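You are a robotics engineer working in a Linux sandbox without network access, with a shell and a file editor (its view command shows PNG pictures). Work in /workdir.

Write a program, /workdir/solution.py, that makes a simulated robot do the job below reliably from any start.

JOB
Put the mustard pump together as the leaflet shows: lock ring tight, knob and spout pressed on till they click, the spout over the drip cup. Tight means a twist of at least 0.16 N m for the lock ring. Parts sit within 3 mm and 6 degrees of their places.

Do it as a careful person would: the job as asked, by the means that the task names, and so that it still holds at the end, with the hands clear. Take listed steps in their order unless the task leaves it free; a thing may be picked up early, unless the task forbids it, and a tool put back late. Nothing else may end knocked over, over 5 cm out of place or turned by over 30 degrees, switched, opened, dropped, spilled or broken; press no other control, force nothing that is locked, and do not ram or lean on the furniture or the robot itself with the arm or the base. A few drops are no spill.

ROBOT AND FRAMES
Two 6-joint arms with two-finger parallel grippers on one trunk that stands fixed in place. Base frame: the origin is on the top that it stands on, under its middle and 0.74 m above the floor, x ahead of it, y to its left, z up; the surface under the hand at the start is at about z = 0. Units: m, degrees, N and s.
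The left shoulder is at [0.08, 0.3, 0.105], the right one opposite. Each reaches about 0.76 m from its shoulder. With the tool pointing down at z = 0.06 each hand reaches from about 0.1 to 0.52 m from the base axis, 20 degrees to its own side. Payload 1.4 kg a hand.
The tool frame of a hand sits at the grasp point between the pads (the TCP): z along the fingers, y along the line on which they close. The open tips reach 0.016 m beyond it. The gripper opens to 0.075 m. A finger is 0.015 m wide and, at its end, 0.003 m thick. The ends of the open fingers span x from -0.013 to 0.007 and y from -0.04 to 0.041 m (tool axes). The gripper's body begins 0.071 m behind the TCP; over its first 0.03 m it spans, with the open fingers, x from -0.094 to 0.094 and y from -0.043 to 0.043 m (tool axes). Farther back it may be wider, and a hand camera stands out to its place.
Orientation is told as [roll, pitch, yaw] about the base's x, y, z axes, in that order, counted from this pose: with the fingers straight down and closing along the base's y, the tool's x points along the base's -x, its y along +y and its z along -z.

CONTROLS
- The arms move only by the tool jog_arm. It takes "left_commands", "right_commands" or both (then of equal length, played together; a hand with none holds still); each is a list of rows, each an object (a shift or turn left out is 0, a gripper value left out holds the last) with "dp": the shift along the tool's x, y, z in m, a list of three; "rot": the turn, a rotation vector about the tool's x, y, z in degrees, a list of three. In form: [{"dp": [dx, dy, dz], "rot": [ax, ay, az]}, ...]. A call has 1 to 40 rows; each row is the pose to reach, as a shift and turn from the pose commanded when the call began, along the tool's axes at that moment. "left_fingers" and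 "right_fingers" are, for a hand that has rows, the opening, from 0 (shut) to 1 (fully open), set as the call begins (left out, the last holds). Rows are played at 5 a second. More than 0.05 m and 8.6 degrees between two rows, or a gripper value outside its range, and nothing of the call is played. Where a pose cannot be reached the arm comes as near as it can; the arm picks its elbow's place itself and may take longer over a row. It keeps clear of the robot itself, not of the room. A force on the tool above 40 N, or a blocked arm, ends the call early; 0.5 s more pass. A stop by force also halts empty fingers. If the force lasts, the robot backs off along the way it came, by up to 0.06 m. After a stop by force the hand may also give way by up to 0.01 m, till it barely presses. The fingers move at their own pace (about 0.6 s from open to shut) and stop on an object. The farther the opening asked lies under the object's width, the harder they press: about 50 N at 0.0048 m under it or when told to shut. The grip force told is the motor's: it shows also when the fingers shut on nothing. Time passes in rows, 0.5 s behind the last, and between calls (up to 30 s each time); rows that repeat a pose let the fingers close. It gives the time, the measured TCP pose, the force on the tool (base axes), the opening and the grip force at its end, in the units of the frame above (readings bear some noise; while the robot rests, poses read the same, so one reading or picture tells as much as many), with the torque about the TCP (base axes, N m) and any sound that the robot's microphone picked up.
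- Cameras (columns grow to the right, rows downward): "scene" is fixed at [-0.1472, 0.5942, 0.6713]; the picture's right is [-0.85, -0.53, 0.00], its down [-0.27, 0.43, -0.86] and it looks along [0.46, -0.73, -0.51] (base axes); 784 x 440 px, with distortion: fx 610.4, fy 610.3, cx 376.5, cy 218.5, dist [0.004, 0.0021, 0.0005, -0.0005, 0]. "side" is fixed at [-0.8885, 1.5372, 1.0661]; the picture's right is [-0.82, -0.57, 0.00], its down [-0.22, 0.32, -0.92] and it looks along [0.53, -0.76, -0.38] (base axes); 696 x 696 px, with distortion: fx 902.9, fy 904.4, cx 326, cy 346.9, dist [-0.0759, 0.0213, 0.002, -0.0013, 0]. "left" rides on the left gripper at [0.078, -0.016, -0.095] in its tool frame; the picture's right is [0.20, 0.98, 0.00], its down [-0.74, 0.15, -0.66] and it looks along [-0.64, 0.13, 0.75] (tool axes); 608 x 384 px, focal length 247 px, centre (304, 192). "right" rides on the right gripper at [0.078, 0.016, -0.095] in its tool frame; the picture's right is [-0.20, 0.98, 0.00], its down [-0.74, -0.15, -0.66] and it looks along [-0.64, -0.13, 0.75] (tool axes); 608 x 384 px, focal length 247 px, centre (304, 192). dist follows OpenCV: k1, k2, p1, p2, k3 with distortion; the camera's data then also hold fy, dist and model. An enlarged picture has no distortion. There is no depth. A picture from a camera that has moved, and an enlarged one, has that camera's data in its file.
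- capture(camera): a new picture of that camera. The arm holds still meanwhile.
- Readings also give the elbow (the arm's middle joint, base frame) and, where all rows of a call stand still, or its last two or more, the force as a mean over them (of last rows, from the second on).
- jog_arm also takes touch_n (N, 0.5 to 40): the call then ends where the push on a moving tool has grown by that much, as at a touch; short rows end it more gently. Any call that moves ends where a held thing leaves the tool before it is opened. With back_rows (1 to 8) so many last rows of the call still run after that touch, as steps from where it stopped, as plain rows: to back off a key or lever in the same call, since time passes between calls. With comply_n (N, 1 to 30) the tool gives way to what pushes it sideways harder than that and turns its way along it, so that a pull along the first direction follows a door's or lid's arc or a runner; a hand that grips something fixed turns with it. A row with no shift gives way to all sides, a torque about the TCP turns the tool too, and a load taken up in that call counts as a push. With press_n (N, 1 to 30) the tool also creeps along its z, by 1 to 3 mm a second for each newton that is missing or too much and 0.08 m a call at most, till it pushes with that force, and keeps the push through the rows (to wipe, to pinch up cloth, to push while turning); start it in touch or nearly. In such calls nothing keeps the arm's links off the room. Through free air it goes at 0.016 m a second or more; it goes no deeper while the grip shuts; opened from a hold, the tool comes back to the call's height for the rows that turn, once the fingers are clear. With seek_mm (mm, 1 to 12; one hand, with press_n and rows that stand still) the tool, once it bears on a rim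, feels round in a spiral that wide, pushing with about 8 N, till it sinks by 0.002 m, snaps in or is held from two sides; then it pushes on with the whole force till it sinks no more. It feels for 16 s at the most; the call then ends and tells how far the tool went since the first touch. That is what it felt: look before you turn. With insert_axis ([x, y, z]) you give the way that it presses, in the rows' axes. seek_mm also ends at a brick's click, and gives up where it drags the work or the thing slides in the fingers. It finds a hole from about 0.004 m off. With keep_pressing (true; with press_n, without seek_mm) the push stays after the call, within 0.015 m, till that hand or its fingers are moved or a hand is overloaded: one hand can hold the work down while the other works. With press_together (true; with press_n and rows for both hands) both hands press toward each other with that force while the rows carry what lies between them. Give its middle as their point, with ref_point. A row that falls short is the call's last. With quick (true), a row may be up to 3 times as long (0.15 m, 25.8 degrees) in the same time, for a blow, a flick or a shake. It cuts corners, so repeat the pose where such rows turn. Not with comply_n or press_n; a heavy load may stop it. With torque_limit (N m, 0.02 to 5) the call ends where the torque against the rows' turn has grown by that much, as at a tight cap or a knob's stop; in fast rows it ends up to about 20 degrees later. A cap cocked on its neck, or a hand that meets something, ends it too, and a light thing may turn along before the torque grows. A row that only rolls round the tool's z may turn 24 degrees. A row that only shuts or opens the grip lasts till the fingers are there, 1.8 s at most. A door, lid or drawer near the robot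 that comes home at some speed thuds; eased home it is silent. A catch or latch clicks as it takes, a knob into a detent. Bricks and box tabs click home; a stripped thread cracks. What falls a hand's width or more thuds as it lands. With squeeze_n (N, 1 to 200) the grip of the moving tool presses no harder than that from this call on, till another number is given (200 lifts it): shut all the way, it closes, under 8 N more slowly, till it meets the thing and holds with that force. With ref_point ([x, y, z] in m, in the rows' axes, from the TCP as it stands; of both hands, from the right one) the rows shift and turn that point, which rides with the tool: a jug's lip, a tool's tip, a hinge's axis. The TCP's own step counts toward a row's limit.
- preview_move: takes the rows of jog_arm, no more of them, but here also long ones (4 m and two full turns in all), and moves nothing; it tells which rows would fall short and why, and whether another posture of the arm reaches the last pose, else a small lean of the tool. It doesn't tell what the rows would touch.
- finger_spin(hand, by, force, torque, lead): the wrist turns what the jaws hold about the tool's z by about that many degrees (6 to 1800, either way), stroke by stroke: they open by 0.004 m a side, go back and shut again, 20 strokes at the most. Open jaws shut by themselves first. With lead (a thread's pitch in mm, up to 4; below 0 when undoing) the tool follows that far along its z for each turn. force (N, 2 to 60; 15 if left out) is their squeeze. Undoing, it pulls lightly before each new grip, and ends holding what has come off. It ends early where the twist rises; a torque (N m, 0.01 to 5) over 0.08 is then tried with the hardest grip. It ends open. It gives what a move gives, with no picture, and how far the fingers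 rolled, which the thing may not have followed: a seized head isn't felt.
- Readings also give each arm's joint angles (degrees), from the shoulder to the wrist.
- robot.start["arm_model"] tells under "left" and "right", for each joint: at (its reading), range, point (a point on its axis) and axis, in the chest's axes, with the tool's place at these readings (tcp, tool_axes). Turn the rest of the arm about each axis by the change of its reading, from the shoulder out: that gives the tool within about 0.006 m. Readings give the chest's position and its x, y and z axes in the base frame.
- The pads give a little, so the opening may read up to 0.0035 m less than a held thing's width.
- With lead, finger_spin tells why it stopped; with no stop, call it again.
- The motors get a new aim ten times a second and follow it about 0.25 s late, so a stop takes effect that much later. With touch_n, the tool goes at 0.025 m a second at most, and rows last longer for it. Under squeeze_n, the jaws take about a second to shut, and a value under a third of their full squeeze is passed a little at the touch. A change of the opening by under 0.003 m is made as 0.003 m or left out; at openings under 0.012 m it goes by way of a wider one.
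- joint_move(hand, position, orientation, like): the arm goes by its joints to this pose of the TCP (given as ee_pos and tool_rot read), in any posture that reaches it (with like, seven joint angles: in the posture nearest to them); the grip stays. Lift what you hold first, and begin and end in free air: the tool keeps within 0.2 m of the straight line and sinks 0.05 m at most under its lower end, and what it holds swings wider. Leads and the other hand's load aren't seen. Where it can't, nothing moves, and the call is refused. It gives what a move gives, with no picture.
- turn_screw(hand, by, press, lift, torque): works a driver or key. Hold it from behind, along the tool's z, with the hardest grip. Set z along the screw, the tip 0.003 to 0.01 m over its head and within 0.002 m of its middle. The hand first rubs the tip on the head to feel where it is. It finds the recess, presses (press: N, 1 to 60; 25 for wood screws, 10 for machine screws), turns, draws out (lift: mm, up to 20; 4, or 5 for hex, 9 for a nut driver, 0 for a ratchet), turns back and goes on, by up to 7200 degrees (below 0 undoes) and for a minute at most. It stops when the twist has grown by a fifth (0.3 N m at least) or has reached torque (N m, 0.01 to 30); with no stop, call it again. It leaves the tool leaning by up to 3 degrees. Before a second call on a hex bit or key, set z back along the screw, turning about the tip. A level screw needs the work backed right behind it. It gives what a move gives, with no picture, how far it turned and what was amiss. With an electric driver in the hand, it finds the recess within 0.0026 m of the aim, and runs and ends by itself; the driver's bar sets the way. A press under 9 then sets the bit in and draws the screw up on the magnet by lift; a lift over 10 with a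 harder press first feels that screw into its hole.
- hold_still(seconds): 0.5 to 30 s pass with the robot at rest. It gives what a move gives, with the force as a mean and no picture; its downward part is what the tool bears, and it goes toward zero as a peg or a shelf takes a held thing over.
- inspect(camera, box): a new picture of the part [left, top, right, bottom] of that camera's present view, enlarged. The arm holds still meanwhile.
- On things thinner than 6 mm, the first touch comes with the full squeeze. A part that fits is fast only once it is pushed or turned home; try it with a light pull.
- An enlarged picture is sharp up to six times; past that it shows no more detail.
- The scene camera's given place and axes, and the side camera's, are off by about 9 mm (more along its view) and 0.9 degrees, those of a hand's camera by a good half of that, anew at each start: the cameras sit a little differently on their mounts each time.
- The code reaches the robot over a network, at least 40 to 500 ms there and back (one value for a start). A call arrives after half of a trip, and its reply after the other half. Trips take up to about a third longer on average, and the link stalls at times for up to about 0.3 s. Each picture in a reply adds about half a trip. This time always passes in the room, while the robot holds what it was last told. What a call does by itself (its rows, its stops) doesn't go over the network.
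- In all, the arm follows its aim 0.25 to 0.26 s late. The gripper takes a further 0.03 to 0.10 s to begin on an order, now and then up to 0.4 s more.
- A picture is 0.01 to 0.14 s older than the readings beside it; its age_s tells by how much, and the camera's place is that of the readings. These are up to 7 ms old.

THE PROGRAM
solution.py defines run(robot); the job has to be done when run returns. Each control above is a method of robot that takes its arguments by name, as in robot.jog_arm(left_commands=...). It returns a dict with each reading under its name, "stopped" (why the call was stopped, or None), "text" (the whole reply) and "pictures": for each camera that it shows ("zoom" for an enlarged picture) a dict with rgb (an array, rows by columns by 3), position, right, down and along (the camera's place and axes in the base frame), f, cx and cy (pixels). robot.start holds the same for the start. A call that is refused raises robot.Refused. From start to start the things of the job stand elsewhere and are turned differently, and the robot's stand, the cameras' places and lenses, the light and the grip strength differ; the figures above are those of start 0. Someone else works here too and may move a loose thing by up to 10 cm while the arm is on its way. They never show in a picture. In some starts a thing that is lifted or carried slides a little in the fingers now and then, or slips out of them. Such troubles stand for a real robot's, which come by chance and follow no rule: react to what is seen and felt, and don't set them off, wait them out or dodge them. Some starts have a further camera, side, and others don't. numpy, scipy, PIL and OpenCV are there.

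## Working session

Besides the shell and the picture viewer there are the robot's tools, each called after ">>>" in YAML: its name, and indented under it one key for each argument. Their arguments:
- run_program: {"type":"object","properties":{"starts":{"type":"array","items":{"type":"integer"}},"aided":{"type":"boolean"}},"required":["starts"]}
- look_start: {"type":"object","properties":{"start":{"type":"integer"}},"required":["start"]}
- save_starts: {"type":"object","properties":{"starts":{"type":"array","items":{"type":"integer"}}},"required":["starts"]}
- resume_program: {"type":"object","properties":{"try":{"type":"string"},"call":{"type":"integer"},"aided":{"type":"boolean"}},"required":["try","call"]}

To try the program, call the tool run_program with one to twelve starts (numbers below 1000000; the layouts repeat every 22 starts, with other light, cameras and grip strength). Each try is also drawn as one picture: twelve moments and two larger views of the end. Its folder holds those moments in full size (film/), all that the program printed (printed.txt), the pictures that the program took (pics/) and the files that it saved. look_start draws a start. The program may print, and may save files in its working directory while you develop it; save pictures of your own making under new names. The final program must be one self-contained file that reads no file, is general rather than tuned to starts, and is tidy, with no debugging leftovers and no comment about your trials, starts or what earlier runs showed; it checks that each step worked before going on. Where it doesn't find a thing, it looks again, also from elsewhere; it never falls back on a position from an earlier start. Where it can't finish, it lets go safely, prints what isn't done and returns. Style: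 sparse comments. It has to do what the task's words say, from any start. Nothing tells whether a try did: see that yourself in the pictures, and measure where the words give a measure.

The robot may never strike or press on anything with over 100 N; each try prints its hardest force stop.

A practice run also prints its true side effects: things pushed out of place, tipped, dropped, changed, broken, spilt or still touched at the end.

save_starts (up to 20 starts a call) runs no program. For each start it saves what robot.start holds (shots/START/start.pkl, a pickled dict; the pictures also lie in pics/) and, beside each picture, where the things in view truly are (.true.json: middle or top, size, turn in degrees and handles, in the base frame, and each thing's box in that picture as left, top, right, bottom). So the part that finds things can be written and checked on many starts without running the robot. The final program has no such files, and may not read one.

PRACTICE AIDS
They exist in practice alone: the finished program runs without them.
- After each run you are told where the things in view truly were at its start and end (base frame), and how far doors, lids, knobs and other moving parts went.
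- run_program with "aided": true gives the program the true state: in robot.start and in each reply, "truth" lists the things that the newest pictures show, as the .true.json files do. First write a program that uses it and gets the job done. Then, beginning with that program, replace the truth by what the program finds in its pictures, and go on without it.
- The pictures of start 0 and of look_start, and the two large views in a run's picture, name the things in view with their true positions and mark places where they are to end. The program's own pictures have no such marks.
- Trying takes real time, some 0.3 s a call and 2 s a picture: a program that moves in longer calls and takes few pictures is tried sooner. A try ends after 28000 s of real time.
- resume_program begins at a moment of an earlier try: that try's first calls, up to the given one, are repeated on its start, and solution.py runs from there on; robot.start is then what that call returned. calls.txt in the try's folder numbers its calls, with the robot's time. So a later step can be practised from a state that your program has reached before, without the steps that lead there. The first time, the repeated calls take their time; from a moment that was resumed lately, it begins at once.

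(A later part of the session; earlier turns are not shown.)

```bash
cd /workdir; cat src/a_geom.py src/b_parts.py
```

```text
"""Puts the mustard pump together: cup, lid, barrel, ball, spring, plunger, lock ring, knob, spout.

The cameras and the arms' joints are calibrated on the drying board and the well. The parts are
found by colour and fitted by their outlines. Grips and paths are planned against a model of the room.
"""
from functools import cache

import cv2
import numpy as np
from scipy.ndimage import gaussian_filter1d, maximum_filter, maximum_filter1d
from scipy.sparse.csgraph import shortest_path
from scipy.spatial import ConvexHull
from scipy.spatial.distance import cdist
from scipy.spatial.transform import Rotation

MM = 1e-3
DEG = np.pi / 180
EX, EY, EZ = np.eye(3)


class Failed(Exception):
    """A step did not work."""


class Stopped(Failed):
    """The robot ended a move early."""


class NoWay(Failed):
    """An arm has no free way; nothing has moved."""


# ---------------------------------------------------------------- poses

def unit(v):
    return v / (np.linalg.norm(v, axis=-1, keepdims=True) + 1e-12)


def length(v):
    return np.linalg.norm(v, axis=-1)


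def pose(R=np.eye(3), p=(0, 0, 0)):
    R, p = np.asarray(R), np.asarray(p)
    T = np.zeros(np.broadcast_shapes(R.shape[:-2], p.shape[:-1]) + (4, 4))
    T[..., :3, :3], T[..., :3, 3], T[..., 3, 3] = R, p, 1
    return T


def shift(p):
    return pose(p=p)


def turn(axis, angle):
    K = np.cross(np.eye(3), np.asarray(axis, float))
    a = np.asarray(angle, float)[..., None, None]
    return pose(np.eye(3) + np.sin(a) * K + (1 - np.cos(a)) * K @ K)


def inv(T):
    R = np.swapaxes(T[..., :3, :3], -1, -2)
    return pose(R, -(R @ T[..., :3, 3:])[..., 0])


def apply(T, X):
    return X @ np.swapaxes(T[..., :3, :3], -1, -2) + T[..., None, :3, 3]


def twist(v):
    v = np.array(v, float)
    return pose(Rotation.from_rotvec(v[..., 3:].reshape(-1, 3)).as_matrix().reshape(v.shape[:-1] + (3, 3)), v[..., :3])


def untwist(T):
    rotation = Rotation.from_matrix(T[..., :3, :3].reshape(-1, 3, 3)).as_rotvec()
    return np.concatenate([T[..., :3, 3], rotation.reshape(T.shape[:-2] + (3,))], -1)


def raised(T, height):
    return shift(np.multiply.outer(height, EZ)) @ T


def drawn_back(T, distance):
    return T @ shift(-np.multiply.outer(distance, EZ))


def about(point, T):
    return shift(point) @ T @ shift(-np.asarray(point))


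def swing(a, b):
    """The least rotation that takes direction a to direction b."""
    axis = np.cross(a, b)
    return turn(unit(axis) if length(axis) > 1e-9 else EX, np.arctan2(length(axis), a @ b))


def lean(T):
    return np.arccos(np.clip(T[..., 2, 2], -1, 1))


def heading(T):
    return np.arctan2(T[..., 1, 0] - T[..., 0, 1], T[..., 0, 0] + T[..., 1, 1])


def wrap(a):
    return (a + np.pi) % (2 * np.pi) - np.pi


def spread(mm, deg, frame=np.eye(4), pivot=(0, 0, 0)):
    """Covariance of a pose in its own axes, from deviations along the axes in which it is `frame`.

    The turns are about pivot, a point in its own axes."""
    s = np.r_[np.ones(3) * mm * MM, np.ones(3) * deg * DEG]
    A = np.kron(np.eye(2), frame[:3, :3].T)
    A[:3, 3:] = np.cross(np.eye(3), np.array(pivot, float)) @ A[3:, 3:]
    return A @ np.diag(s ** 2) @ A.T


# ---------------------------------------------------------------- shapes

class Shape:
    """A rigid thing made of tubes and convex blocks, with its edges. Sizes are given in mm."""

    def __init__(self, opaque=True):
        self.tubes, self.blocks, self.rims, self.corners, self.opaque = [], [], [], [], opaque

    def rim(self, stuff, centre, tangent, radius, middle, half_arc, crease):
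        """Samples of a rounded edge whose normals lie within half_arc of middle."""
        one = np.ones((len(centre), 1))
        self.rims.append(np.hstack([centre, tangent * one, middle * one,
                                    one * [radius, np.cos(half_arc), crease, STUFFS.index(stuff)]]))

    def ridge(self, stuff, r, z, first, last, crease=False, bevel=0.1, T=np.eye(4)):
        """A circular edge whose normals rise from first to last degrees."""
        a, rise = np.linspace(0, 2 * np.pi, int(np.clip(3 * r, 24, 64)), endpoint=False), (first + last) / 2 * DEG
        out, along = np.c_[np.cos(a), np.sin(a), 0 * a], np.c_[-np.sin(a), np.cos(a), 0 * a]
        self.rim(stuff, apply(T, (out * r + EZ * z) * MM), along @ T[:3, :3].T, bevel * MM,
                 (out * np.cos(rise) + EZ * np.sin(rise)) @ T[:3, :3].T, abs(last - first) / 2 * DEG, crease)
        return self

    def tube(self, stuff, r, z0, z1, bore=0, at=(0, 0, 0), axis=EZ, bevel=(0.1, 0.1), creases="", ends="bt", sides=True):
        T = shift(np.array(at) * MM) @ swing(EZ, unit(np.array(axis, float)))
        r, z0, z1, bore, low, high = np.array([r, z0, z1, bore, *bevel]) * MM
        self.tubes.append((inv(T), r, z0, z1, bore, max(low, high), stuff))
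        self.corners.append(apply(T, np.array([[x, y, z] for x in (-r, r) for y in (-r, r) for z in (z0, z1)])))
        for end, z, up, b in (("b", z0, -1, low), ("t", z1, 1, high)):
            if end in ends:
                self.ridge(stuff, (r - b) / MM, (z - up * b) / MM, 0, 90 * up, end in creases, b / MM, T)
                if bore:
                    self.ridge(stuff, bore / MM + 0.1, z / MM - 0.1 * up, 90 * up, 180 * up, end.upper() in creases, 0.1, T)
        R = T[:3, :3]
        n = int((z1 - z0 - low - high) / (2 * MM) + 0.5)
        if n > 0 and sides:
            z = np.linspace(z0 + low, z1 - high, 2 * n + 1)[1::2]
            self.rim(stuff, apply(T, np.outer(z, EZ)), R[:, 2], r, R[:, 0], np.pi, False)
        return self

    def ball(self, stuff, r, at):
        k = np.arange(50) + 0.5
        tangents = unit(np.c_[np.cos(2.4 * k), np.sin(2.4 * k), np.tan(np.arcsin(k / 50))])
        self.rim(stuff, np.tile(np.array(at) * MM, (50, 1)), tangents, r * MM, EZ, np.pi, False)
        return self.tube(stuff, r, -r, r, at=at, bevel=(r, r), ends="")

    def wire(self, stuff, points, r=0.01, outward=EZ, half_arc=np.pi):
        points = np.array(points, float) * MM
        self.rim(stuff, (points[1:] + points[:-1]) / 2, unit(np.diff(points, axis=0)), r * MM, outward, half_arc, False)
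        self.corners.append(points)
        return self

    def block(self, stuff, points):
        points = np.array(points, float) * MM
        planes = np.unique(ConvexHull(points).equations.round(7), axis=0)
        self.blocks.append((planes, 0.0, stuff))
        self.corners.append(points)
        return self

    def box(self, stuff, lo, hi, bevel=0.4, upright=None, creases=False, step=3, edges=True, solid=True):
        """upright is the radius of the four standing edges, where it differs from bevel."""
        lo, hi, b = np.array(lo) * MM, np.array(hi) * MM, bevel * MM
        u = b if upright is None else upright * MM
        if solid:
            self.blocks.append((np.vstack([np.c_[np.eye(3), -hi], np.c_[-np.eye(3), lo]]), max(b, u), stuff))
            self.corners.append(np.array([lo, hi]))
        for k in range(3 if edges else 0):
            rho, gap = (u, b) if k == 2 else (b, u)
            n = max(int((hi[k] - lo[k] - 2 * gap) / (step * MM)), 1)
            for si in (-1, 1):
                for sj in (-1, 1):
                    side = np.insert([si, sj], k, 0)
                    c = np.tile((lo + hi) / 2 + side * ((hi - lo) / 2 - rho), (n, 1))
                    c[:, k] = np.linspace(lo[k] + gap, hi[k] - gap, 2 * n + 1)[1::2]
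                    self.rim(stuff, c, np.eye(3)[k], rho, unit(side), np.pi / 4, creases)
        return self

    def done(self):
        corners = np.vstack(self.corners)
        self.lo, self.hi = corners.min(0), corners.max(0)
        self.centre, self.radius = (self.lo + self.hi) / 2, length(self.hi - self.lo) / 2
        self.edges = np.vstack(self.rims) if self.rims else np.zeros((0, 13))
        return self

    def distances(self, X):
        for T, r, z0, z1, bore, bevel, stuff in self.tubes:
            Y = X @ T[:3, :3].T + T[:3, 3]
            rho = np.hypot(Y[..., 0], Y[..., 1])
            a = np.maximum(rho - r, bore - rho) if bore else rho - r
            b = np.maximum(z0 - Y[..., 2], Y[..., 2] - z1)
            yield stuff, np.hypot(np.maximum(a, 0), np.maximum(b, 0)) + np.minimum(np.maximum(a, b), 0)
        for planes, bevel, stuff in self.blocks:
            d = X @ planes[:, :3].T + planes[:, 3]
            yield stuff, (length(np.maximum(d, 0)) + np.minimum(d.max(-1), 0) if bevel else d.max(-1))

    def distance(self, X):
        return np.min([d for stuff, d in self.distances(X)], axis=0)

    def hides(self, X, eye, grow=0.0):
        """Whether the shape lies between each point of X and the eye."""
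        hidden = np.zeros(len(X), bool)
        ray = eye - X
        t = np.clip(((self.centre - X) * ray).sum(1) / (ray * ray).sum(1), 0, 1)
        near = length(X + t[:, None] * ray - self.centre) < self.radius + grow
        if not (near.any() and self.opaque):
            return hidden
        X, ray = X[near], ray[near]
        hit = np.zeros(len(X), bool)
        for planes, bevel, stuff in self.blocks:
            d = planes[:, :3] @ X.T + planes[:, 3:] + 0.3 * bevel + 0.2 * MM - grow
            rate = planes[:, :3] @ ray.T + 1e-12
            t = -d / rate
            hit |= np.where(rate < 0, t, 0).max(0).clip(0) < np.where(rate > 0, t, 1).min(0).clip(None, 1)
        for T, r, z0, z1, bore, bevel, stuff in self.tubes:
            Y, v, m = apply(T, X), ray @ T[:3, :3].T + 1e-12, 0.3 * bevel + 0.2 * MM - grow
            ta, tb = (z0 + m - Y[:, 2]) / v[:, 2], (z1 - m - Y[:, 2]) / v[:, 2]
            vv = v[:, 0] ** 2 + v[:, 1] ** 2
            mid = -(Y[:, 0] * v[:, 0] + Y[:, 1] * v[:, 1]) / vv
            miss = Y[:, 0] ** 2 + Y[:, 1] ** 2 - mid ** 2 * vv
            half = np.sqrt(np.maximum((r - m) ** 2 - miss, 0) / vv)
            t0 = np.maximum(np.minimum(ta, tb), mid - half).clip(0)
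            t1 = np.minimum(np.maximum(ta, tb), mid + half).clip(None, 1)
            inner = np.sqrt(np.maximum((bore + m) ** 2 - miss, 0) / vv) if bore else 0
            hit |= (t0 < t1) & ((t0 < mid - inner) | (t1 > mid + inner))
        hidden[near] = hit
        return hidden

    def outline(self, eye, most=400):
        """Points of the visible outline and creases, with their outward directions and their stuff."""
        E = self.edges
        c, t, m, rho, arc = E[:, :3], E[:, 3:6], E[:, 6:9], E[:, 9:10], E[:, 10]
        v = eye - c
        v -= t * (v * t).sum(1, keepdims=True)
        s = np.minimum(rho / (length(v)[:, None] + 1e-9), 0.9)
        v = unit(v)
        side = np.cross(t, v)
        found = []
        for sign in (1, -1):
            n = sign * side * np.sqrt(1 - s * s) + v * s
            found.append(np.c_[c + rho * n, n, E[:, 12]][(n * m).sum(1) >= arc - 1e-9])
        crease = (E[:, 11] > 0) & ((m * v).sum(1) > 0.78)
        found.append(np.c_[c + rho * m, side, -np.ones(len(c))][crease])
        P = np.vstack(found)
        if len(P) > most:
            P = P[np.linspace(0, len(P) - 1, most).astype(int)]
        P = P[~self.hides(P[:, :3] + 0.3 * MM * P[:, 3:6] * (P[:, 6:] >= 0), eye)]
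        return P[:, :3], P[:, 3:6], P[:, 6].astype(int)


class Cloud:
    """A thing made of balls: rows of centre and radius."""

    def __init__(self, balls):
        self.c, self.r = balls[:, :3], balls[:, 3]
        self.lo, self.hi = (self.c - self.r[:, None]).min(0), (self.c + self.r[:, None]).max(0)

    def distance(self, X):
        return (cdist(X, self.c) - self.r).min(1)

    def hides(self, X, eye, grow=0.0):
        ray, c = X - eye, self.c - eye
        far = (ray * ray).sum(1)[:, None]
        along = ray @ c.T
        t = np.clip(along / far, 0, 1)
        return (t * t * far - 2 * t * along + (c * c).sum(1) < (self.r + grow) ** 2).any(1)


def moved(T, balls):
    X = apply(T, balls[:, :3])
    return np.concatenate([X, np.broadcast_to(balls[:, 3:], X.shape[:-1] + (1,))], -1)


def clearance(things, balls, limit=0.04):
    """For each set of balls, the least gap to the things, which are (shape, pose) pairs."""
    gap = np.full(len(balls), limit)
    middle = balls[:, ::4, :3].mean(1)
    extent = (length(balls[..., :3] - middle[:, None]) + balls[..., 3]).max(1) + limit
    beyond = lambda shape, Y: np.maximum(shape.lo - Y, Y - shape.hi).max(-1)
    for shape, T in things:
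        sets = np.flatnonzero((beyond(shape, (middle - T[:3, 3]) @ T[:3, :3]) < extent) & (gap > -0.015))
        Y, r = (balls[sets, :, :3] - T[:3, 3]) @ T[:3, :3], balls[sets, :, 3]
        near = beyond(shape, Y) - r < gap[sets, None]
        if near.any():
            np.minimum.at(gap, sets[near.nonzero()[0]], shape.distance(Y[near]) - r[near])
    return gap


# ---------------------------------------------------------------- the things

STUFFS = ["white", "black", "red", "yellow", "blue", "steel", "other"]
NECK, SOCKET = np.array([18, 0, 0]), np.array([-42, 0, 0])
PITCH, THREAD = 7.63 * MM, 3 * MM
BALL_STAND, SPRING_HOLDER, SPOUT_HOLDER = (-85, -115, 0), (15, 125, 0), (45, -170, 0)


def make_board():
    s = Shape().box("blue", (-150, -300, 0), (150, 300, 12), bevel=5.4, upright=5, step=2)
    for at, r, bore, top in (((-85, 125, 0), 19.8, 15.4, 37), (SPRING_HOLDER, 15.5, 11.3, 34), (BALL_STAND, 8, 0, 23.8),
                             (SPOUT_HOLDER, 11, 6.7, 27.7), ((95, -120, 0), 15.7, 11.5, 22)):
        s.tube("blue", r, 12, top, bore, at, creases="tT")
    return s.done()


def make_well():
    s = Shape().box("yellow", (-65, -55, 12), (65, 55, 130), bevel=3.5, upright=9, step=4)
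    s.box("black", (-145, -65, 0), (75, 65, 12), bevel=5.6, step=5)
    return s.tube("black", 26.7, 12, 18, 22, (-105, 0, 0), creases="tT").done()


def make_lid():
    s = Shape().box("steel", (-67, -57, 8), (67, 57, 12), bevel=0.3, step=4)
    s.box("steel", (-59, -49, 0), (59, 49, 8), edges=False)
    s.tube("steel", 22, 12, 34, 17, NECK, creases="t")
    return s.tube("steel", 11.7, 12, 31, 8.8, SOCKET, creases="t").done()


def make_spring():
    a = np.linspace(-1.4, 11.7, 290)
    z = np.interp(a, [-1.4, -0.4, 0, 10.7, 11.7], [1, 2, 4.7, 86.6, 88.7])
    s = Shape(opaque=False).wire("steel", np.c_[9.6 * np.cos(2 * np.pi * a), 9.6 * np.sin(2 * np.pi * a), z], 0.9)
    return s.tube("steel", 10.5, 0, 90, ends="", sides=False).done()


def make_knob():
    s = Shape().tube("red", 11, 0, 13, 6.3, ends="b", creases="bB").tube("red", 21, 16, 26, ends="")
    for r, z0, z1 in ((13, 13, 16), (16.6, 26, 28.5), (12.4, 26, 31)):
        s.tube("red", r, z0, z1, ends="", sides=False)
    s.ridge("red", 20.9, 16.1, -73, 0, True).ridge("red", 20.9, 25.9, 0, 59, True)
    return s.ridge("red", 16.8, 28.4, 54, 64).ridge("red", 12.6, 30.9, 59, 90).done()


def make_spout():
    s = Shape().tube("steel", 6.4, 0, 15, bevel=(1.5, 0.1), ends="b").tube("steel", 11, 15, 20, creases="tb")
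    bends = np.array([(0, 0, 20), (0, 0, 56), (-3.5, 0, 66), (-14, 0, 70.3), (-50, 0, 70.3), (-59.5, 0, 66.5),
                      (-63, 0, 57), (-63, 0, 43.5)])
    for a, b in zip(bends, bends[1:]):
        s.tube("steel", 6.4, 0, length(b - a), at=a, axis=b - a, ends="t" * bool(b[2] < 50), creases="t")
    return s.done()


def slab(lo, hi):
    return Shape().box("other", lo, hi, edges=False).done()


BOARD, WELL = make_board(), make_well()
LEAFLET = Shape().block("other", [(x, y, z) for x, z in ((178, 0), (370, 270), (400, 0)) for y in (-250, 190)]).done()
WALL = slab((385, -1500, 0), (900, 1500, 1500))
TABLE = slab((-500, -1500, -100), (1200, 1500, 0))
UNSEARCHED = slab((70, -1000, 0), (700, 1000, 145))


class Hold:
    """A round stretch of a part that may be gripped. pads are the points of the finger that may bear on it."""

    def __init__(self, centre, width, price=0.0, axis=EZ, pads=((-2, 6), (-1, 11))):
        self.frame, self.width, self.price = shift(np.array(centre) * MM) @ swing(EZ, axis), width * MM, price
        self.pads = np.insert(pads, 1, 0, axis=1) * MM


class Part:
    """A loose part, modelled as it sits in the pump, with z up from its lower end.

    seat is its place in the well's frame, where base takes it; entry is how far above that the two first meet.
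    drops are the heights above the seat at which it may be let go, and push is the force that seats it."""

    def __init__(self, name, shape, base, seat, entry, holds, drops=(0,), push=0, squeeze=200, weight=0.2,
                 round=True):
        self.name, self.shape, self.base, self.seat = name, shape, base, shift(np.array(seat) * MM)
        self.entry, self.holds, self.drops = entry * MM, holds, np.array(drops) * MM
        self.push, self.squeeze, self.weight, self.round = push, squeeze, weight, round
        edges = shape.edges[np.linspace(0, len(shape.edges) - 1, 70).astype(int)]
        self.balls = np.vstack([edges[:, [0, 1, 2, 9]], np.r_[shape.centre, 0.003]])


CUP = Part("drip cup", Shape().tube("white", 21, 1.2, 31.8, 17.2, creases="tT").done(), "well", (-105, 0, 12), 6,
           [Hold((0, 0, 24), 42), Hold((0, 0, 6), 42, 1)], push=2, squeeze=20)
LID = Part("lid", make_lid(), "well", (0, 0, 122), 8, [Hold(NECK + [0, 0, 27], 44)], push=3, weight=3.0, round=False)
BARREL = Part("barrel", Shape().tube("white", 15, 0, 120, bevel=(1.5, 0.1), ends="b")
              .tube("white", 21, 120, 128, 13.7, creases="t").done(), LID, NECK + [0, 0, 36], 120,
              [Hold((0, 0, 124), 42), Hold((0, 0, 100), 30, 0.5), Hold((0, 0, 45), 30, 1)], drops=(4, 8, 12, 32, 38, 46))
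BALL = Part("ball", Shape().ball("black", 7, (0, 0, 7)).done(), BARREL, NECK + [0, 0, 42], 122,
            [Hold((0, 0, 7), 14, pads=[(-1, 12)])], drops=(124, 127), squeeze=20)
SPRING = Part("spring", make_spring(), BARREL, NECK + [0, 0, 47], 117, [Hold((0, 0, 62), 21), Hold((0, 0, 28), 21, 1)],
              drops=(55, 63, 71, 79, 105), squeeze=20)
PLUNGER = Part("plunger", Shape().tube("black", 11.1, 0, 24, bevel=(1.8, 0.1), creases="t")
               .tube("steel", 6, 24, 80, bevel=(0.1, 1.6), ends="t").done(), BARREL, NECK + [0, 0, 137], 27,
               [Hold((0, 0, 58), 12), Hold((0, 0, 12), 22.2)], drops=(4,), weight=0.6)
RING = Part("lock ring", Shape().tube("black", 28, 0, 23, 6.4, creases="tT").done(), PLUNGER, NECK + [0, 0, 146], 71,
            [Hold((0, 0, 15), 56), Hold((0, 0, 5), 56, 1)], drops=(9,))
KNOB = Part("knob", make_knob(), PLUNGER, NECK + [0, 0, 205], 12, [Hold((0, 0, 21), 42), Hold((0, 0, 6), 22, 1)])
SPOUT = Part("spout", make_spout(), LID, SOCKET + [0, 0, 138], 15,
             [Hold((0, 0, 44), 12.8), Hold((-33, 0, 70.3), 12.8, 2, EX)], push=3, round=False)
PARTS = [CUP, LID, BARREL, BALL, SPRING, PLUNGER, RING, KNOB, SPOUT]
```

```bash
cd /workdir; cat src/c_arm.py src/d_hand.py src/e_see.py
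```

```text
# ---------------------------------------------------------------- the arms

SIDE = {"left": 1, "right": -1}
DOWN = pose(np.diag([-1.0, 1, -1]))
UPPER_ARM, FOREARM, ELBOW_KINK = 0.264, np.hypot(0.245, 0.06), np.arctan2(0.06, 0.245)
WRIST = np.array([-0.044, 0, -0.1662])
LIMITS = np.array([[-148, -88, 2, -88, 2, -118], [173, 118, 175, 88, 178, 118]]) * DEG


def links(hand, q):
    """The frames at the shoulder, the elbow, the two wrist joints and the tool."""
    s, q = SIDE[hand], np.moveaxis(q, -1, 0)
    shoulder = shift([0.06, 0.3 * s, 0.105]) @ turn(EZ, -s * q[0]) @ shift([0.02, 0, 0]) @ turn(EY, q[1])
    elbow = shoulder @ shift([0, 0, UPPER_ARM]) @ turn(EY, q[2] - np.pi / 2)
    pitch = elbow @ shift([0.245, 0, 0.06]) @ turn(EY, q[3] - np.pi / 2)
    yaw = pitch @ shift([0, 0, -0.074]) @ turn(EX, s * (q[4] - np.pi / 2))
    return shoulder, elbow, pitch, yaw, yaw @ turn(EZ, s * q[5]) @ DOWN @ shift(-WRIST)


def forward(hand, q):
    return links(hand, q)[-1]


def inverse(hand, T):
    """Joint angles for tool poses, and how much reach is left."""
    s = SIDE[hand]
    x, y, z = (T[..., :3, k] for k in range(3))
    W = T[..., :3, :3] @ WRIST + T[..., :3, 3] - [0.06, 0.3 * s, 0.105]
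    az = np.arctan2(W[..., 1], W[..., 0])
    c, n = np.cos(az), np.sin(az)
    tilt = np.arctan2(z[..., 0] * c + z[..., 1] * n, -z[..., 2])
    axis = np.stack([c * np.cos(tilt), n * np.cos(tilt), np.sin(tilt)], -1)
    r = np.hypot(W[..., 0], W[..., 1]) - 0.02 - 0.074 * np.sin(tilt)
    h = W[..., 2] + 0.074 * np.cos(tilt)
    d = np.hypot(r, h)
    q1 = np.arctan2(r, h) - np.arccos(np.clip((UPPER_ARM ** 2 + d * d - FOREARM ** 2) / (2 * UPPER_ARM * d), -1, 1))
    q2 = np.arccos(np.clip((d * d - UPPER_ARM ** 2 - FOREARM ** 2) / (2 * UPPER_ARM * FOREARM), -1, 1)) + ELBOW_KINK
    q4 = np.pi / 2 + s * np.arcsin(np.clip(z[..., 1] * c - z[..., 0] * n, -1, 1))
    q5 = s * np.arctan2(-(y * axis).sum(-1), -(x * axis).sum(-1))
    return np.stack([-s * az, q1, q2, np.pi - tilt - q1 - q2, q4, q5], -1), UPPER_ARM + FOREARM - d


def jacobian(hand, q, point=np.zeros(3)):
    """How a point of the tool and the tool's axes move with each joint, in base axes."""
    T = forward(hand, q + np.vstack([np.zeros(6), np.eye(6) * 1e-5]))
    X = T[:, :3, :3] @ point + T[:, :3, 3]
    w = Rotation.from_matrix(T[1:, :3, :3] @ T[0, :3, :3].T).as_rotvec()
    return np.hstack([X[1:] - X[0], w]).T / 1e-5


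def finger_thickness(z):
    return np.interp(z, [-70, -48, -13, 16], [24, 21, 6.4, 2.5])


def finger_back(z):
    return np.interp(z, [-70, -62, -52, -30, 13, 16], [-95, -95, -65, -44, -10, -7])


def make_finger(side):
    s = Shape()
    for lo, hi in ((-13, 16), (-48, -13), (-70, -48)):
        s.block("other", [(x, side * y, z) for z in (lo, hi) for x in (6.5, finger_back(z))
                          for y in (0, finger_thickness(z))])
    return s.done()


def make_open_fingers():
    """The lines of the open fingers that a hand's camera sees against the room."""
    s = Shape()
    corners = np.array([(4.7, 0, 15.8), (6.2, 1.85, 14), (6.6, 6.4, -13), (7, 20.7, -48), (-7, -0.5, 14.2), (-43.7, 1, -30)])
    for side in (1, -1):
        V = (corners + [0, 37.5, 0]) * [1, side, 1]
        for a, b, outward, n in ((1, 2, side * EY, 14), (2, 3, side * EY, 16), (4, 5, -EX, 20), (0, 1, EZ, 3),
                                 (0, 4, unit(EZ - side * EY), 5)):
            s.wire("black", np.linspace(V[a], V[b], n + 1), outward=outward, half_arc=np.pi / 2)
    return s.done()


def finger_points():
    """Points on one finger: x, y from its pad, z, and the room that each should keep."""
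    out = []
    for z in (16, 12, 7, 1, -6, -14, -23, -33, -44, -55, -66):
        for x in np.linspace(6, finger_back(z), int((6 - finger_back(z)) / (6 + (16 - z) * 0.16)) + 2):
            out += [(x, y, z, 0.3 + (16 - z) * 0.05) for y in (0, finger_thickness(z))]
    return np.array(out) * MM


FINGERS = {side: make_finger(side) for side in (1, -1)}
OPEN_FINGERS, FINGER_POINTS = make_open_fingers(), finger_points()
PALM = slab((-95, -46, -92), (7, 46, -66))
BODY_BALLS = np.array(
    [(x, y, -79, 18) for x in (-84, -58, -32, -6) for y in (-33, -11, 11, 33)]
    + [(-82, 0, -102, 22)] + [(-44, 0, z, 38) for z in (-110, -140, -170)]
    + [(x, 0, -119 + 0.1 * x, 14) for x in (0, 20, 40, 60)] + [(85, 0, -105, 24)], float) * MM
ROUGH_FINGER = np.array([(0, 1, 9, 10), (-7, 3, -6, 15), (-4, 7, -28, 15), (-27, 5, -26, 15), (-8, 10, -52, 20),
                         (-36, 10, -50, 20), (-62, 10, -62, 18)], float) * MM
BASE = Shape().box("other", (-50, -100, 0), (50, 100, 15), edges=False).tube("other", 55, 0, 140, ends="").done()
MAST = Shape().tube("other", 52, 0, 70, ends="").tube("other", 35, 0, 700, axis=(-0.3, 0, 1), ends="").done()
FIXTURES = [(TABLE, np.eye(4)), (MAST, np.eye(4)), (BASE, shift([0.06, 0.3, 0])), (BASE, shift([0.06, -0.3, 0]))]


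def finger_balls(gap, fine=True):
    one = (FINGER_POINTS if fine else ROUGH_FINGER) + [0, gap / 2, 0, 0]
    return np.vstack([one, one * [1, -1, 1, 1]])


def hand_balls(hand, gap, fine=True):
    body = BODY_BALLS.copy()
    body[-5:, 1] = -SIDE[hand] * np.linspace(0.004, 0.017, 5)
    return np.vstack([finger_balls(gap, fine), body])


def arm_balls(hand, q):
    shoulder, elbow, pitch, yaw, tool = links(hand, q)
    return np.concatenate([
        moved(shoulder, np.array([[0, 0, 0.14, 0.05], [0, 0, 0.2, 0.055], [0, 0, 0.26, 0.06]])),
        moved(elbow, np.array([[x, 0, 0.06, r] for x, r in ((0.03, 0.06), (0.09, 0.05), (0.15, 0.045), (0.2, 0.045))])),
        moved(pitch, np.array([[0, 0, 0, 0.052], [0.05, 0, -0.074, 0.045], [0.075, 0, -0.074, 0.045]]))], -2)


# ---------------------------------------------------------------- pictures

BOARD_COLOUR = np.array([-0.45, -0.25, 0.22])


def ramp(x, a, b):
    return np.clip((x - a) / (b - a), 0, 1)


def likeness(F, stuff):
    """How much balanced colours (log brightness, red/green, blue/green) look like a stuff."""
    L, a, b = F[..., 0], F[..., 1], F[..., 2]
    if stuff == "yellow":
        return ramp(b, -0.35, -0.6) * ramp(a, 0.75, 0.55)
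    if stuff == "red":
        return ramp(a, 0.3, 0.55) * ramp(b, -0.45, -0.25)
    if stuff == "blue":
        return ramp(b - a, 0.12, 0.3)
    if stuff == "black":
        return ramp(L, -0.45, -0.8) * ramp(np.hypot(a, b), 0.35, 0.2)
    if stuff == "white":
        return ramp(L, -0.8, -0.5) * ramp(np.hypot(a, b), 0.25, 0.15)
    return np.ones_like(L)


class Picture:
    def __init__(self, data, T=None, blockers=()):
        axes = np.array([data["right"], data["down"], data["along"]], float).T
        self.told = pose(Rotation.from_matrix(axes).as_matrix(), np.array(data["position"], float))
        self.T = self.told if T is None else T
        self.f, self.c = data["f"], np.array([data["cx"], data["cy"]]) - 0.5
        self.size = np.array(data["rgb"].shape[1::-1])
        self.blockers, self.data = list(blockers), data
        self.levels = [data["rgb"].astype(np.float32)]
        for _ in range(3):
            self.levels.append(cv2.pyrDown(self.levels[-1]))
        self.grey = np.array([5.1, 0.11, -0.12], np.float32)

    def project(self, X):
        Y = apply(inv(self.T), X.reshape(-1, 3)).reshape(X.shape)
        z = np.maximum(Y[..., 2], 1e-3)
        return Y[..., :2] / z[..., None] * self.f + self.c, z

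    def rays(self, u):
        return np.c_[(u - self.c) / self.f, np.ones(len(u))]

    def ground(self, u, z):
        """Where the pixels' rays come down to a height, or else a point far along them."""
        d = self.rays(u) @ self.T[:3, :3].T
        return self.T[:3, 3] + d * np.clip((z - self.T[2, 3]) / np.minimum(d[:, 2:], -1e-3), 0.05, 2)

    def inside(self, u, border=2):
        return ((u > border) & (u < self.size - 1 - border)).all(-1)

    def sees(self, X, things=()):
        ok = self.inside(self.project(X)[0])
        for shape, T, grow in [(s, self.T @ B, 2 * MM) for s, B in self.blockers] + [(s, T, 0.5 * MM) for s, T in things]:
            if ok.any():
                B = inv(T)
                ok[ok] = ~shape.hides(apply(B, X[ok]), apply(B, self.T[None, :3, 3])[0], grow)
        return ok

    def rgb_at(self, u, level=0):
        flat = (u.reshape(-1, 2) / 2 ** level).astype(np.float32)
        grid = np.resize(flat, (len(flat) // 1000 + 1, 1000, 2)) if len(flat) else np.zeros((1, 1, 2), np.float32)
        out = cv2.remap(self.levels[level], grid, None, cv2.INTER_LINEAR, borderMode=cv2.BORDER_REPLICATE)
        return out.reshape(-1, 3)[:len(flat)].reshape(u.shape[:-1] + (3,))

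    def colour(self, rgb):
        c = np.log(rgb + 10)
        return np.stack([c.mean(-1), c[..., 0] - c[..., 1], c[..., 2] - c[..., 1]], -1) - self.grey

    def scan(self, u, n, stuff, reach):
        """Edge strength along the normals n through u. Gives strengths, their offsets and the step."""
        step = max(1.0, reach / 20)
        level = int(np.clip(np.log2(step) + 0.3, 0, 3))
        half = int(reach / step) + 4
        s = np.arange(-half, half + 1) * step
        line = u[:, None] + n[:, None] * s[:, None]
        side = n[:, None, ::-1] * [1.5 * step, -1.5 * step]
        taps = [gaussian_filter1d(self.rgb_at(line + k * side, level), 0.6, axis=1) for k in (-1, 0, 1)]
        mean = sum(taps) / 3
        scale = gaussian_filter1d(mean, 2, axis=1) + 15
        weigh = lambda d: np.hypot(length(d / scale), 2 * length(d / scale - (d / scale).mean(-1, keepdims=True)))
        g = weigh(np.gradient(mean, axis=1))
        across = np.maximum(g - 0.7 * weigh((taps[2] - taps[0]) / 3) - 0.008, 0)
        before, after = np.roll(g, 1, 1), np.roll(g, -1, 1)
        strength = across / (across + 0.04) * (g >= before) * (g > after) * self.inside(line)
        strength[:, :3] = strength[:, -3:] = 0
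        inner = self.colour(np.roll(mean, 2, 1))
        for k in np.unique(stuff[stuff >= 0]):
            strength[stuff == k] *= 0.1 + 0.9 * likeness(inner[stuff == k], STUFFS[k])
        fine = np.clip(0.5 * (before - after) / (before - 2 * g + after - 1e-9), -0.5, 0.5)
        return strength, s + fine * step, step


def outline_in(pic, shape, T, things, most):
    """A shape's outline in a picture: pixels, normals, stuff, and the normal shift per twist of the shape."""
    B = inv(T) @ pic.T
    X, N, stuff = shape.outline(B[:3, 3], most)
    ok = pic.sees(apply(T, X), things)
    X, N, stuff = X[ok], N[ok], stuff[ok]
    Y = (X - B[:3, 3]) @ B[:3, :3]
    n = unit((N @ B[:3, :3])[:, :2])
    plane = np.c_[n, -(n * Y[:, :2]).sum(1) / Y[:, 2]] * pic.f / Y[:, 2:] @ B[:3, :3].T
    return Y[:, :2] / Y[:, 2:] * pic.f + pic.c, n, stuff, np.c_[plane, np.cross(X, plane)]


def rarity(n):
    """Weights that let the few edges at a long thing's ends count as much as its sides."""
    w = 1 / (((n @ (n.T @ n)) * n).sum(1) / len(n) + 0.1)
    return w / w.mean()


class Fit:
    def __init__(self, T, info, score, count):
        self.T, self.info, self.score, self.count = T, info, score, count

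    def merit(self):
        return self.score * self.count / (self.count + 15)


def search_pose(shape, T, pics, cov, things, rng):
    """The twist within cov under which the outline meets the most edges."""
    rows = []
    for pic in pics:
        u, n, stuff, J = outline_in(pic, shape, T, things, max(500 // len(pics), 120))
        if len(u) > 5:
            reach = np.clip(3 * np.sqrt(np.percentile(((J @ cov) * J).sum(1), 80)), 4, 200)
            strength, s, step = pic.scan(u, n, stuff, reach)
            rows.append((strength * rarity(n)[:, None], J / step))
    if not rows:
        return np.zeros(6)
    width = max(r[0].shape[1] for r in rows) + 2
    E = np.vstack([np.pad(e, ((0, 0), ((width - e.shape[1]) // 2,) * 2)) for e, J in rows]).astype(np.float32)
    J = np.vstack([J for e, J in rows])
    root = np.linalg.cholesky(cov + 1e-14 * np.eye(6))
    J, base = (J @ root).astype(np.float32), np.arange(len(E))[:, None] * width
    offsets = np.abs(np.arange(width)[:, None] - np.arange(width))
    z = rng.normal(size=(2500, 6)) * 1.1
    for blur in (2.5, 1.8, 1.3, 1.0, 0.8):
        table = (E[:, None, :] * np.exp(-0.5 * (offsets / blur) ** 2).astype(np.float32)).max(2).ravel()
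        at = np.clip(J @ z.T.astype(np.float32) + width / 2, 0, width - 1).astype(np.int32)
        score = table[base + at].mean(0) - 0.004 * (z * z).sum(1)
        best = z[np.argsort(-score)[:30]]
        jitter = np.linalg.cholesky(np.linalg.inv(J.T @ J / len(J) / (0.35 * blur) ** 2 + np.eye(6) * 8))
        z = np.vstack([best, np.repeat(best, 30, 0) + rng.normal(size=(900, 6)) @ jitter.T])
    return root @ best[0]


def fit_pose(shape, T0, pics, cov, things=(), start=None, searches=2, slack=0.3 * MM):
    """Fits a shape's outline to the edges in the pictures. T0 and cov are what is known beforehand.

    start is another pose and covariance to search from."""
    (T, near), rng = start or (T0, cov), np.random.default_rng(0)
    for k in range(searches):
        T = T @ twist(search_pose(shape, T, pics, near * 0.12 ** k, things, rng))
    prior = np.linalg.inv(cov + 1e-14 * np.eye(6))
    info, score, count = np.zeros((6, 6)), 0.0, 0
    for wide in (2.5, 1.5, 1.0):
        rows = []
        for pic in pics:
            u, n, stuff, J = outline_in(pic, shape, T, things, 500)
            if len(u) > 5:
                tol = np.hypot(0.6, slack * np.median(length(J[:, :3])))
                strength, s, step = pic.scan(u, n, stuff, 3 * tol * wide)
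                k = (strength * np.exp(-0.5 * (s / tol / wide / 1.5) ** 2)).argmax(1)[:, None]
                rows.append((J / tol, np.take_along_axis(s, k, 1)[:, 0] / tol, np.take_along_axis(strength, k, 1)[:, 0],
                             rarity(n)))
        if not rows:
            return Fit(T0, np.zeros((6, 6)), 0.0, 0)
        J, e, strength, rare = (np.concatenate(x) for x in zip(*rows))
        d, off = np.zeros(6), untwist(inv(T0) @ T)
        for _ in range(5):
            w = strength / (1 + ((e - J @ d) / wide) ** 2) ** 2 * min(0.5, 40 * len(rows) / len(e))
            info = (J.T * w) @ J
            d = np.linalg.solve(info + prior, (J.T * w) @ e - prior @ off)
        T = T @ twist(d)
        score, count = np.mean(rare * np.minimum(strength * 1.6, 1) * np.exp(-0.5 * (e - J @ d) ** 2)), len(e)
    return Fit(T, info, score, count)
```

```bash
cd /workdir; cat src/f_belief.py src/g_motion.py
```

```text
# ---------------------------------------------------------------- what is known

JOINT_OFFSETS = np.array([0.7, 0.9, 1.2, 2.2, 2.2, 2.2]) * DEG
JOINT_PLAY = np.array([0.12, 0.2, 0.2, 0.35, 0.35, 0.5]) * DEG


class Belief:
    """A joint Gaussian estimate of frames that hang on one another: hands, cameras and things."""

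    def __init__(self):
        self.frames, self.slots, self.q = {}, {}, {}
        self.x, self.P = np.zeros(0), np.zeros((0, 0))

    def __contains__(self, name):
        return name in self.frames

    def renew(self, key, cov, keep=0.0):
        if key not in self.slots:
            self.slots[key] = slice(len(self.x), len(self.x) + 6)
            self.x, self.P = np.pad(self.x, (0, 6)), np.pad(self.P, (0, 6))
        i = self.slots[key]
        self.x[i] *= keep
        self.P[i] *= keep
        self.P[:, i] *= keep
        self.P[i, i] += cov

    def put(self, name, parent, T, cov):
        """Hangs a frame, whose pose in the room is T, on a parent."""
        self.frames[name] = parent, inv(self.pose(parent)) @ T
        self.renew(name, cov)

    def set_joints(self, hand, q):
        if hand not in self.q:
            self.renew(hand, np.diag(JOINT_OFFSETS ** 2))
        change = np.abs(q - self.q.get(hand, np.inf)).max()
        if change > 0.3 * DEG:
            keep = 0.85 * np.exp(-change / (25 * DEG))
            self.renew((hand, "play"), np.diag(JOINT_PLAY ** 2) * (1 - keep ** 2), keep)
        self.q[hand] = q

    def joint_error(self, hand, x=None):
        x = self.x if x is None else x
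        return x[..., self.slots[hand]] + x[..., self.slots[hand, "play"]]

    def pose(self, name, x=None):
        x = self.x if x is None else x
        if name is None:
            return np.eye(4)
        if name in SIDE:
            return forward(name, self.q[name] + self.joint_error(name, x))
        parent, base = self.frames[name]
        return self.pose(parent, x) @ base @ twist(x[..., self.slots[name]])

    def relation(self, a, b):
        """The pose of b in a's frame, and how it changes with the state."""
        X = self.x + np.eye(len(self.x) + 1, len(self.x), -1) * 1e-6
        T = inv(self.pose(a, X)) @ self.pose(b, X)
        return T[0], untwist(inv(T[0]) @ T[1:]).T / 1e-6

    def doubt(self, a, b):
        A = self.relation(a, b)[1]
        return A @ self.P @ A.T + 1e-12 * np.eye(6)

    def absorb(self, camera, name, T, info):
        """Takes in that a thing was fitted at T in a camera's frame."""
        x0 = self.x.copy()
        for _ in range(3):
            now, A = self.relation(camera, name)
            PA = self.P @ A.T
            S = A @ PA + 1e-12 * np.eye(6)
            self.x = x0 + PA @ np.linalg.solve(S, untwist(inv(now) @ T) + A @ (self.x - x0))
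        self.P -= PA @ np.linalg.solve(np.eye(6) + info @ S, info) @ PA.T
        self.P = (self.P + self.P.T) / 2


# ---------------------------------------------------------------- moving

STIFFNESS = np.array([80, 80, 80, 40, 10, 10])
FRICTION = np.array([0.25, 0.65, 0.85, 0.95, 0.5, 0.55]) * DEG
OPENING = 0.075
RAISED, REST = np.array([[0, -25, 85, 60, 90, 0], [-40, 15, 65, 60, 90, 0]]) * DEG


def read_tool(reply, hand):
    R = Rotation.from_euler("xyz", reply[hand + "_tool_rot"], degrees=True).as_matrix()
    return pose(R, np.array(reply[hand + "_ee_pos"])) @ DOWN


class Arm:
    def __init__(self, room, hand):
        self.room, self.hand, self.camera = room, hand, hand + " camera"
        self.aim, self.held, self.hold, self.gap = self.q, None, None, OPENING
        self.bend, self.lead, self.friction = np.zeros(6), np.zeros(6), FRICTION

    @property
    def q(self):
        return self.room.belief.q[self.hand]

    @property
    def other(self):
        return next(arm for arm in self.room.arms if arm is not self)

    def tool(self, q=None):
        return forward(self.hand, (self.q if q is None else q) + self.room.belief.joint_error(self.hand))

    def carried(self, name):
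        """The pose in the tool's frame of something that rides on it."""
        return inv(self.tool()) @ self.room.belief.pose(name)

    def solve(self, T):
        """Joint angles for tool poses, and how far they keep from the arm's limits."""
        q, left = inverse(self.hand, T)
        q = q - self.room.belief.joint_error(self.hand)
        return q, np.minimum(np.minimum(q - LIMITS[0], LIMITS[1] - q).min(-1), (left - 0.004) * 8)

    def load(self):
        return np.zeros((0, 4)) if self.held is None else moved(self.carried(self.held), self.held.balls)

    def cloud(self, q=None):
        q = self.q if q is None else q
        hand = moved(self.tool(q), hand_balls(self.hand, self.gap, False))
        return Cloud(np.vstack([hand, arm_balls(self.hand, q)])), np.eye(4)

    def solids(self, T=None, gap=None):
        """The hand's exact shape at a tool pose; where none is given, as it is now and with the arm."""
        arm = [] if T is not None else [(Cloud(arm_balls(self.hand, self.q)), np.eye(4))]
        T, gap = self.tool() if T is None else T, self.gap if gap is None else gap
        body = Cloud(hand_balls(self.hand, gap)[-len(BODY_BALLS):])
        return [(FINGERS[side], T @ shift([0, side * gap / 2, 0])) for side in (1, -1)] + [(body, T)] + arm

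    def room_left(self, qs, things, gap=None, fine=False, load=np.zeros((0, 4))):
        """The least gap between the arm and the things, or the arm itself, at each set of joint angles."""
        gap, T = self.gap if gap is None else gap, self.tool(qs)
        arm = arm_balls(self.hand, qs + self.room.belief.joint_error(self.hand))
        rough = moved(T, np.vstack([hand_balls(self.hand, gap, False), load]))
        own = (length(rough[:, ::2, None, :3] - arm[:, None, :6, :3]) - rough[:, ::2, None, 3]).min((1, 2)) - 0.035
        hand = moved(T, np.vstack([hand_balls(self.hand, gap), load])) if fine else rough
        return np.minimum(np.minimum(clearance(things, hand), clearance(things, arm)), own)

    def give(self, q, push):
        """How far the soft joints yield to the load's weight and to a push down through it."""
        if self.held is None:
            return np.zeros(6)
        point = apply(self.carried(self.held), self.held.shape.centre[None] * [[1, 1, 1], [0, 0, 1]])
        forces = self.held.weight, -push
        return sum(jacobian(self.hand, q, p)[2] * f for p, f in zip(point, forces)) / STIFFNESS

    def play(self, aims, push=0, **options):
        """Plays rows of joint angles, ending with a push in N. Gives the last reply."""
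        if "fingers" in options:
            options[self.hand + "_fingers"] = float(np.clip(options.pop("fingers") / OPENING, 0, 1))
        bend, at = self.give(aims[-1], push), self.aim + self.bend
        share = ramp(np.arange(1, len(aims) + 1), 0, max(len(aims) - 3, 1))[:, None]
        way = np.vstack([at, aims + self.bend + share * (bend - self.bend)])
        pieces = (self.strides(way) * 0.73).astype(int) + 1
        rows = np.vstack([np.linspace(a, b, n + 1)[1:] for a, b, n in zip(way, way[1:], pieces)])
        for chunk in np.array_split(rows, (len(rows) + 39) // 40):
            steps, at = untwist(inv(forward(self.hand, at)) @ forward(self.hand, chunk)), chunk[-1]
            options[self.hand + "_commands"] = [{"dp": s[:3].tolist(), "rot": (s[3:] / DEG).tolist()} for s in steps]
            reply = self.room.read(self.room.robot.jog_arm(**options))
            if reply["stopped"]:
                self.aim, self.bend = self.q, np.zeros(6)
                raise Stopped("the %s arm was stopped: %s" % (self.hand, reply["stopped"]))
        self.aim, self.bend = aims[-1], bend
        return reply

    def follow(self, qs, dwell=2, **options):
        """Plays a way with each joint led by its friction, and comes to rest at its end."""
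        qs, at, self.lead, leads = np.vstack([qs, [qs[-1]] * dwell]), self.q, np.zeros(6), []
        for q in np.vstack([qs[1:], qs[-1]]):
            moving = np.abs(q - at) > 0.1 * DEG
            self.lead, at = np.where(moving, np.sign(q - at), self.lead), np.where(moving, q, at)
            leads.append(self.lead * self.friction)
        return self.play(np.vstack([qs + leads, qs[-1]]), **options)

    def strides(self, qs):
        """The steps between joint angles, in rows at full pace."""
        T = forward(self.hand, qs)
        step = untwist(inv(T[:-1]) @ T[1:])
        return np.max([length(step[:, :3]) / 0.035, length(step[:, 3:]) / (6 * DEG),
                       np.abs(np.diff(qs, axis=0)).max(1) / (8 * DEG)], axis=0)

    def rows(self, corners, pace=1.0, things=()):
        """Rows through the corners that start and end gently and go slowly close to the things."""
        way = [self.aim] + list(corners)
        fine = np.vstack([way[0]] + [np.linspace(a, b, 41)[1:] for a, b in zip(way, way[1:])])
        care = np.interp(self.room_left(fine[1:], things, load=self.load()), [0.005, 0.03], [3.5, 1])
        s = np.r_[0, np.cumsum(self.strides(fine) * care + 1e-9)] / pace
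        n = int(s[-1]) + 3
        speed = np.minimum(np.minimum(np.arange(1, n + 1), np.arange(n, 0, -1)), 2.5)
        at = np.cumsum(speed) / speed.sum() * s[-1]
        return np.stack([np.interp(at, s, joint) for joint in fine.T], -1)

    def route(self, goal, things, gap):
        """Corners of a free way through the joints' space."""
        load, rng = self.load(), self.room.rng
        ends = np.array([self.q, goal])
        tight = np.minimum(self.room_left(ends, things, gap, load=load) - 0.002, 0.025)

        def free(a, b):
            qs = np.linspace(a, b, int(np.abs(a - b).max() / (2 * DEG)) + 3)
            away = length(self.tool(qs)[:, None, :3, 3] - self.tool(ends)[:, :3, 3])
            need = (tight + 0.2 * (away - 0.04).clip(0) * (away / 0.15).clip(0, 1)).min(1).clip(None, 0.025)
            return (self.room_left(qs, things, gap, load=load) >= need).all()

        if tight[1] < -0.015:
            return None
        if free(*ends):
            return [goal]
        for count in (40, 120, 300):
            nodes = ends[0] + rng.choice([0, 0, 0.3, 0.5, 0.7, 1, 1], (count, 1)) * (ends[1] - ends[0])
            nodes[:, 1:4] += rng.uniform(0, 1, (count, 1)) ** 1.5 * (RAISED - nodes)[:, 1:4]
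            nodes += rng.normal(size=nodes.shape) * rng.uniform(0, count / 8 * DEG, (count, 1))
            off, T = rng.uniform(0, 0.13, (3, count // 2)), self.tool(ends)[np.arange(count // 2) % 2]
            off[1:] *= rng.random(off[1:].shape) < 0.5
            aside = shift(0.3 * off[2, :, None] * rng.normal(size=(count // 2, 3)))
            nodes = np.vstack([nodes, self.solve(aside @ raised(drawn_back(T, off[1]), off[0]))[0]])
            nodes = nodes.clip(LIMITS[0] + 3 * DEG, LIMITS[1] - 3 * DEG)
            nodes = np.vstack([ends, nodes[self.room_left(nodes, things, gap, load=load) > tight.min()]])
            W = cdist(nodes * [1, 1, 1, 0.7, 0.5, 0.4], nodes * [1, 1, 1, 0.7, 0.5, 0.4]) + 0.2
            W[0, 1] = W[1, 0] = 0
            checked = set()
            for _ in range(4 * count):
                before, way = shortest_path(W, "D", return_predecessors=True, indices=1)[1], [0]
                if before[0] < 0:
                    break
                while way[-1] != 1:
                    way.append(before[way[-1]])
                for a, b in sorted(zip(way, way[1:]), key=min):
                    if (a, b) not in checked and not free(nodes[a], nodes[b]):
                        W[a, b] = W[b, a] = 0
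                        break
                    checked.add((a, b))
                else:
                    return list(nodes[way[1:]])
        return None

    def travel(self, goal, fingers=None):
        """Goes to joint angles round whatever is in the way. An empty hand may open or close meanwhile."""
        gap = self.gap if fingers is None else max(self.gap, fingers)
        if np.abs(goal - self.q).max() < 0.5 * DEG and abs(self.gap - (fingers or self.gap)) < 3 * MM:
            return
        things = lambda: self.room.things(self.held) + [self.other.cloud()]
        apart = self.room_left(goal[None], [self.other.cloud()], gap, load=self.load())[0] > 0.015
        corners = self.route(goal, things(), gap) if apart else None
        if corners is None and self.other.held is None and not self.other.parked():
            self.other.park()
            corners = self.route(goal, things(), gap)
        if corners is None:
            raise NoWay("no free way for the %s arm" % self.hand)
        self.follow(self.rows(corners, 0.8 if self.held else 1.0, things()), 4, **({} if fingers is None else {"fingers": fingers}))
        if length((self.tool() - self.tool(goal))[:3, 3]) > 0.03:
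            raise Failed("the %s arm fell short" % self.hand)
        self.learn(0.6)

    def learn(self, share):
        """Puts the last move's miss down partly to a lasting offset and partly to friction."""
        miss = self.q - self.aim
        self.aim = self.aim + share * miss
        self.friction = np.clip(0.95 * self.friction + 0.05 * FRICTION - 0.3 * self.lead * miss.clip(-FRICTION, FRICTION),
                                0.7 * FRICTION, 1.7 * FRICTION)

    def parked(self):
        return np.abs(self.q - REST).max() < 6 * DEG

    def park(self):
        if not self.parked():
            self.travel(REST)

    def line(self, T, step=0.01):
        """Joint angles along a straight way of the tool from its aim to T."""
        start = self.tool(self.aim)
        d = untwist(inv(start) @ T)
        n = int(max(length(d[:3]), length(d[3:]) * 0.15) / step) + 1
        return self.solve(start @ twist(np.linspace(0, 1, n + 1)[1:, None] * d))[0].clip(*LIMITS)

    def glide(self, T, step=0.01, **options):
        return self.follow(self.line(T, step), **options)

    def settle(self, T, within=1.0 * MM, tries=3, step=0.008, point=np.zeros(3)):
        """Brings the tool to rest at T. Gives how far a point of it is off."""
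        for _ in range(tries):
            self.glide(T, step)
            self.learn(0.4)
            off = length((self.tool() - T)[:3] @ np.r_[point, 1])
            if off < within:
                break
        return off

    def grip(self, gap, squeeze=200):
        self.play([self.aim] * 5, fingers=gap, squeeze_n=squeeze)
```

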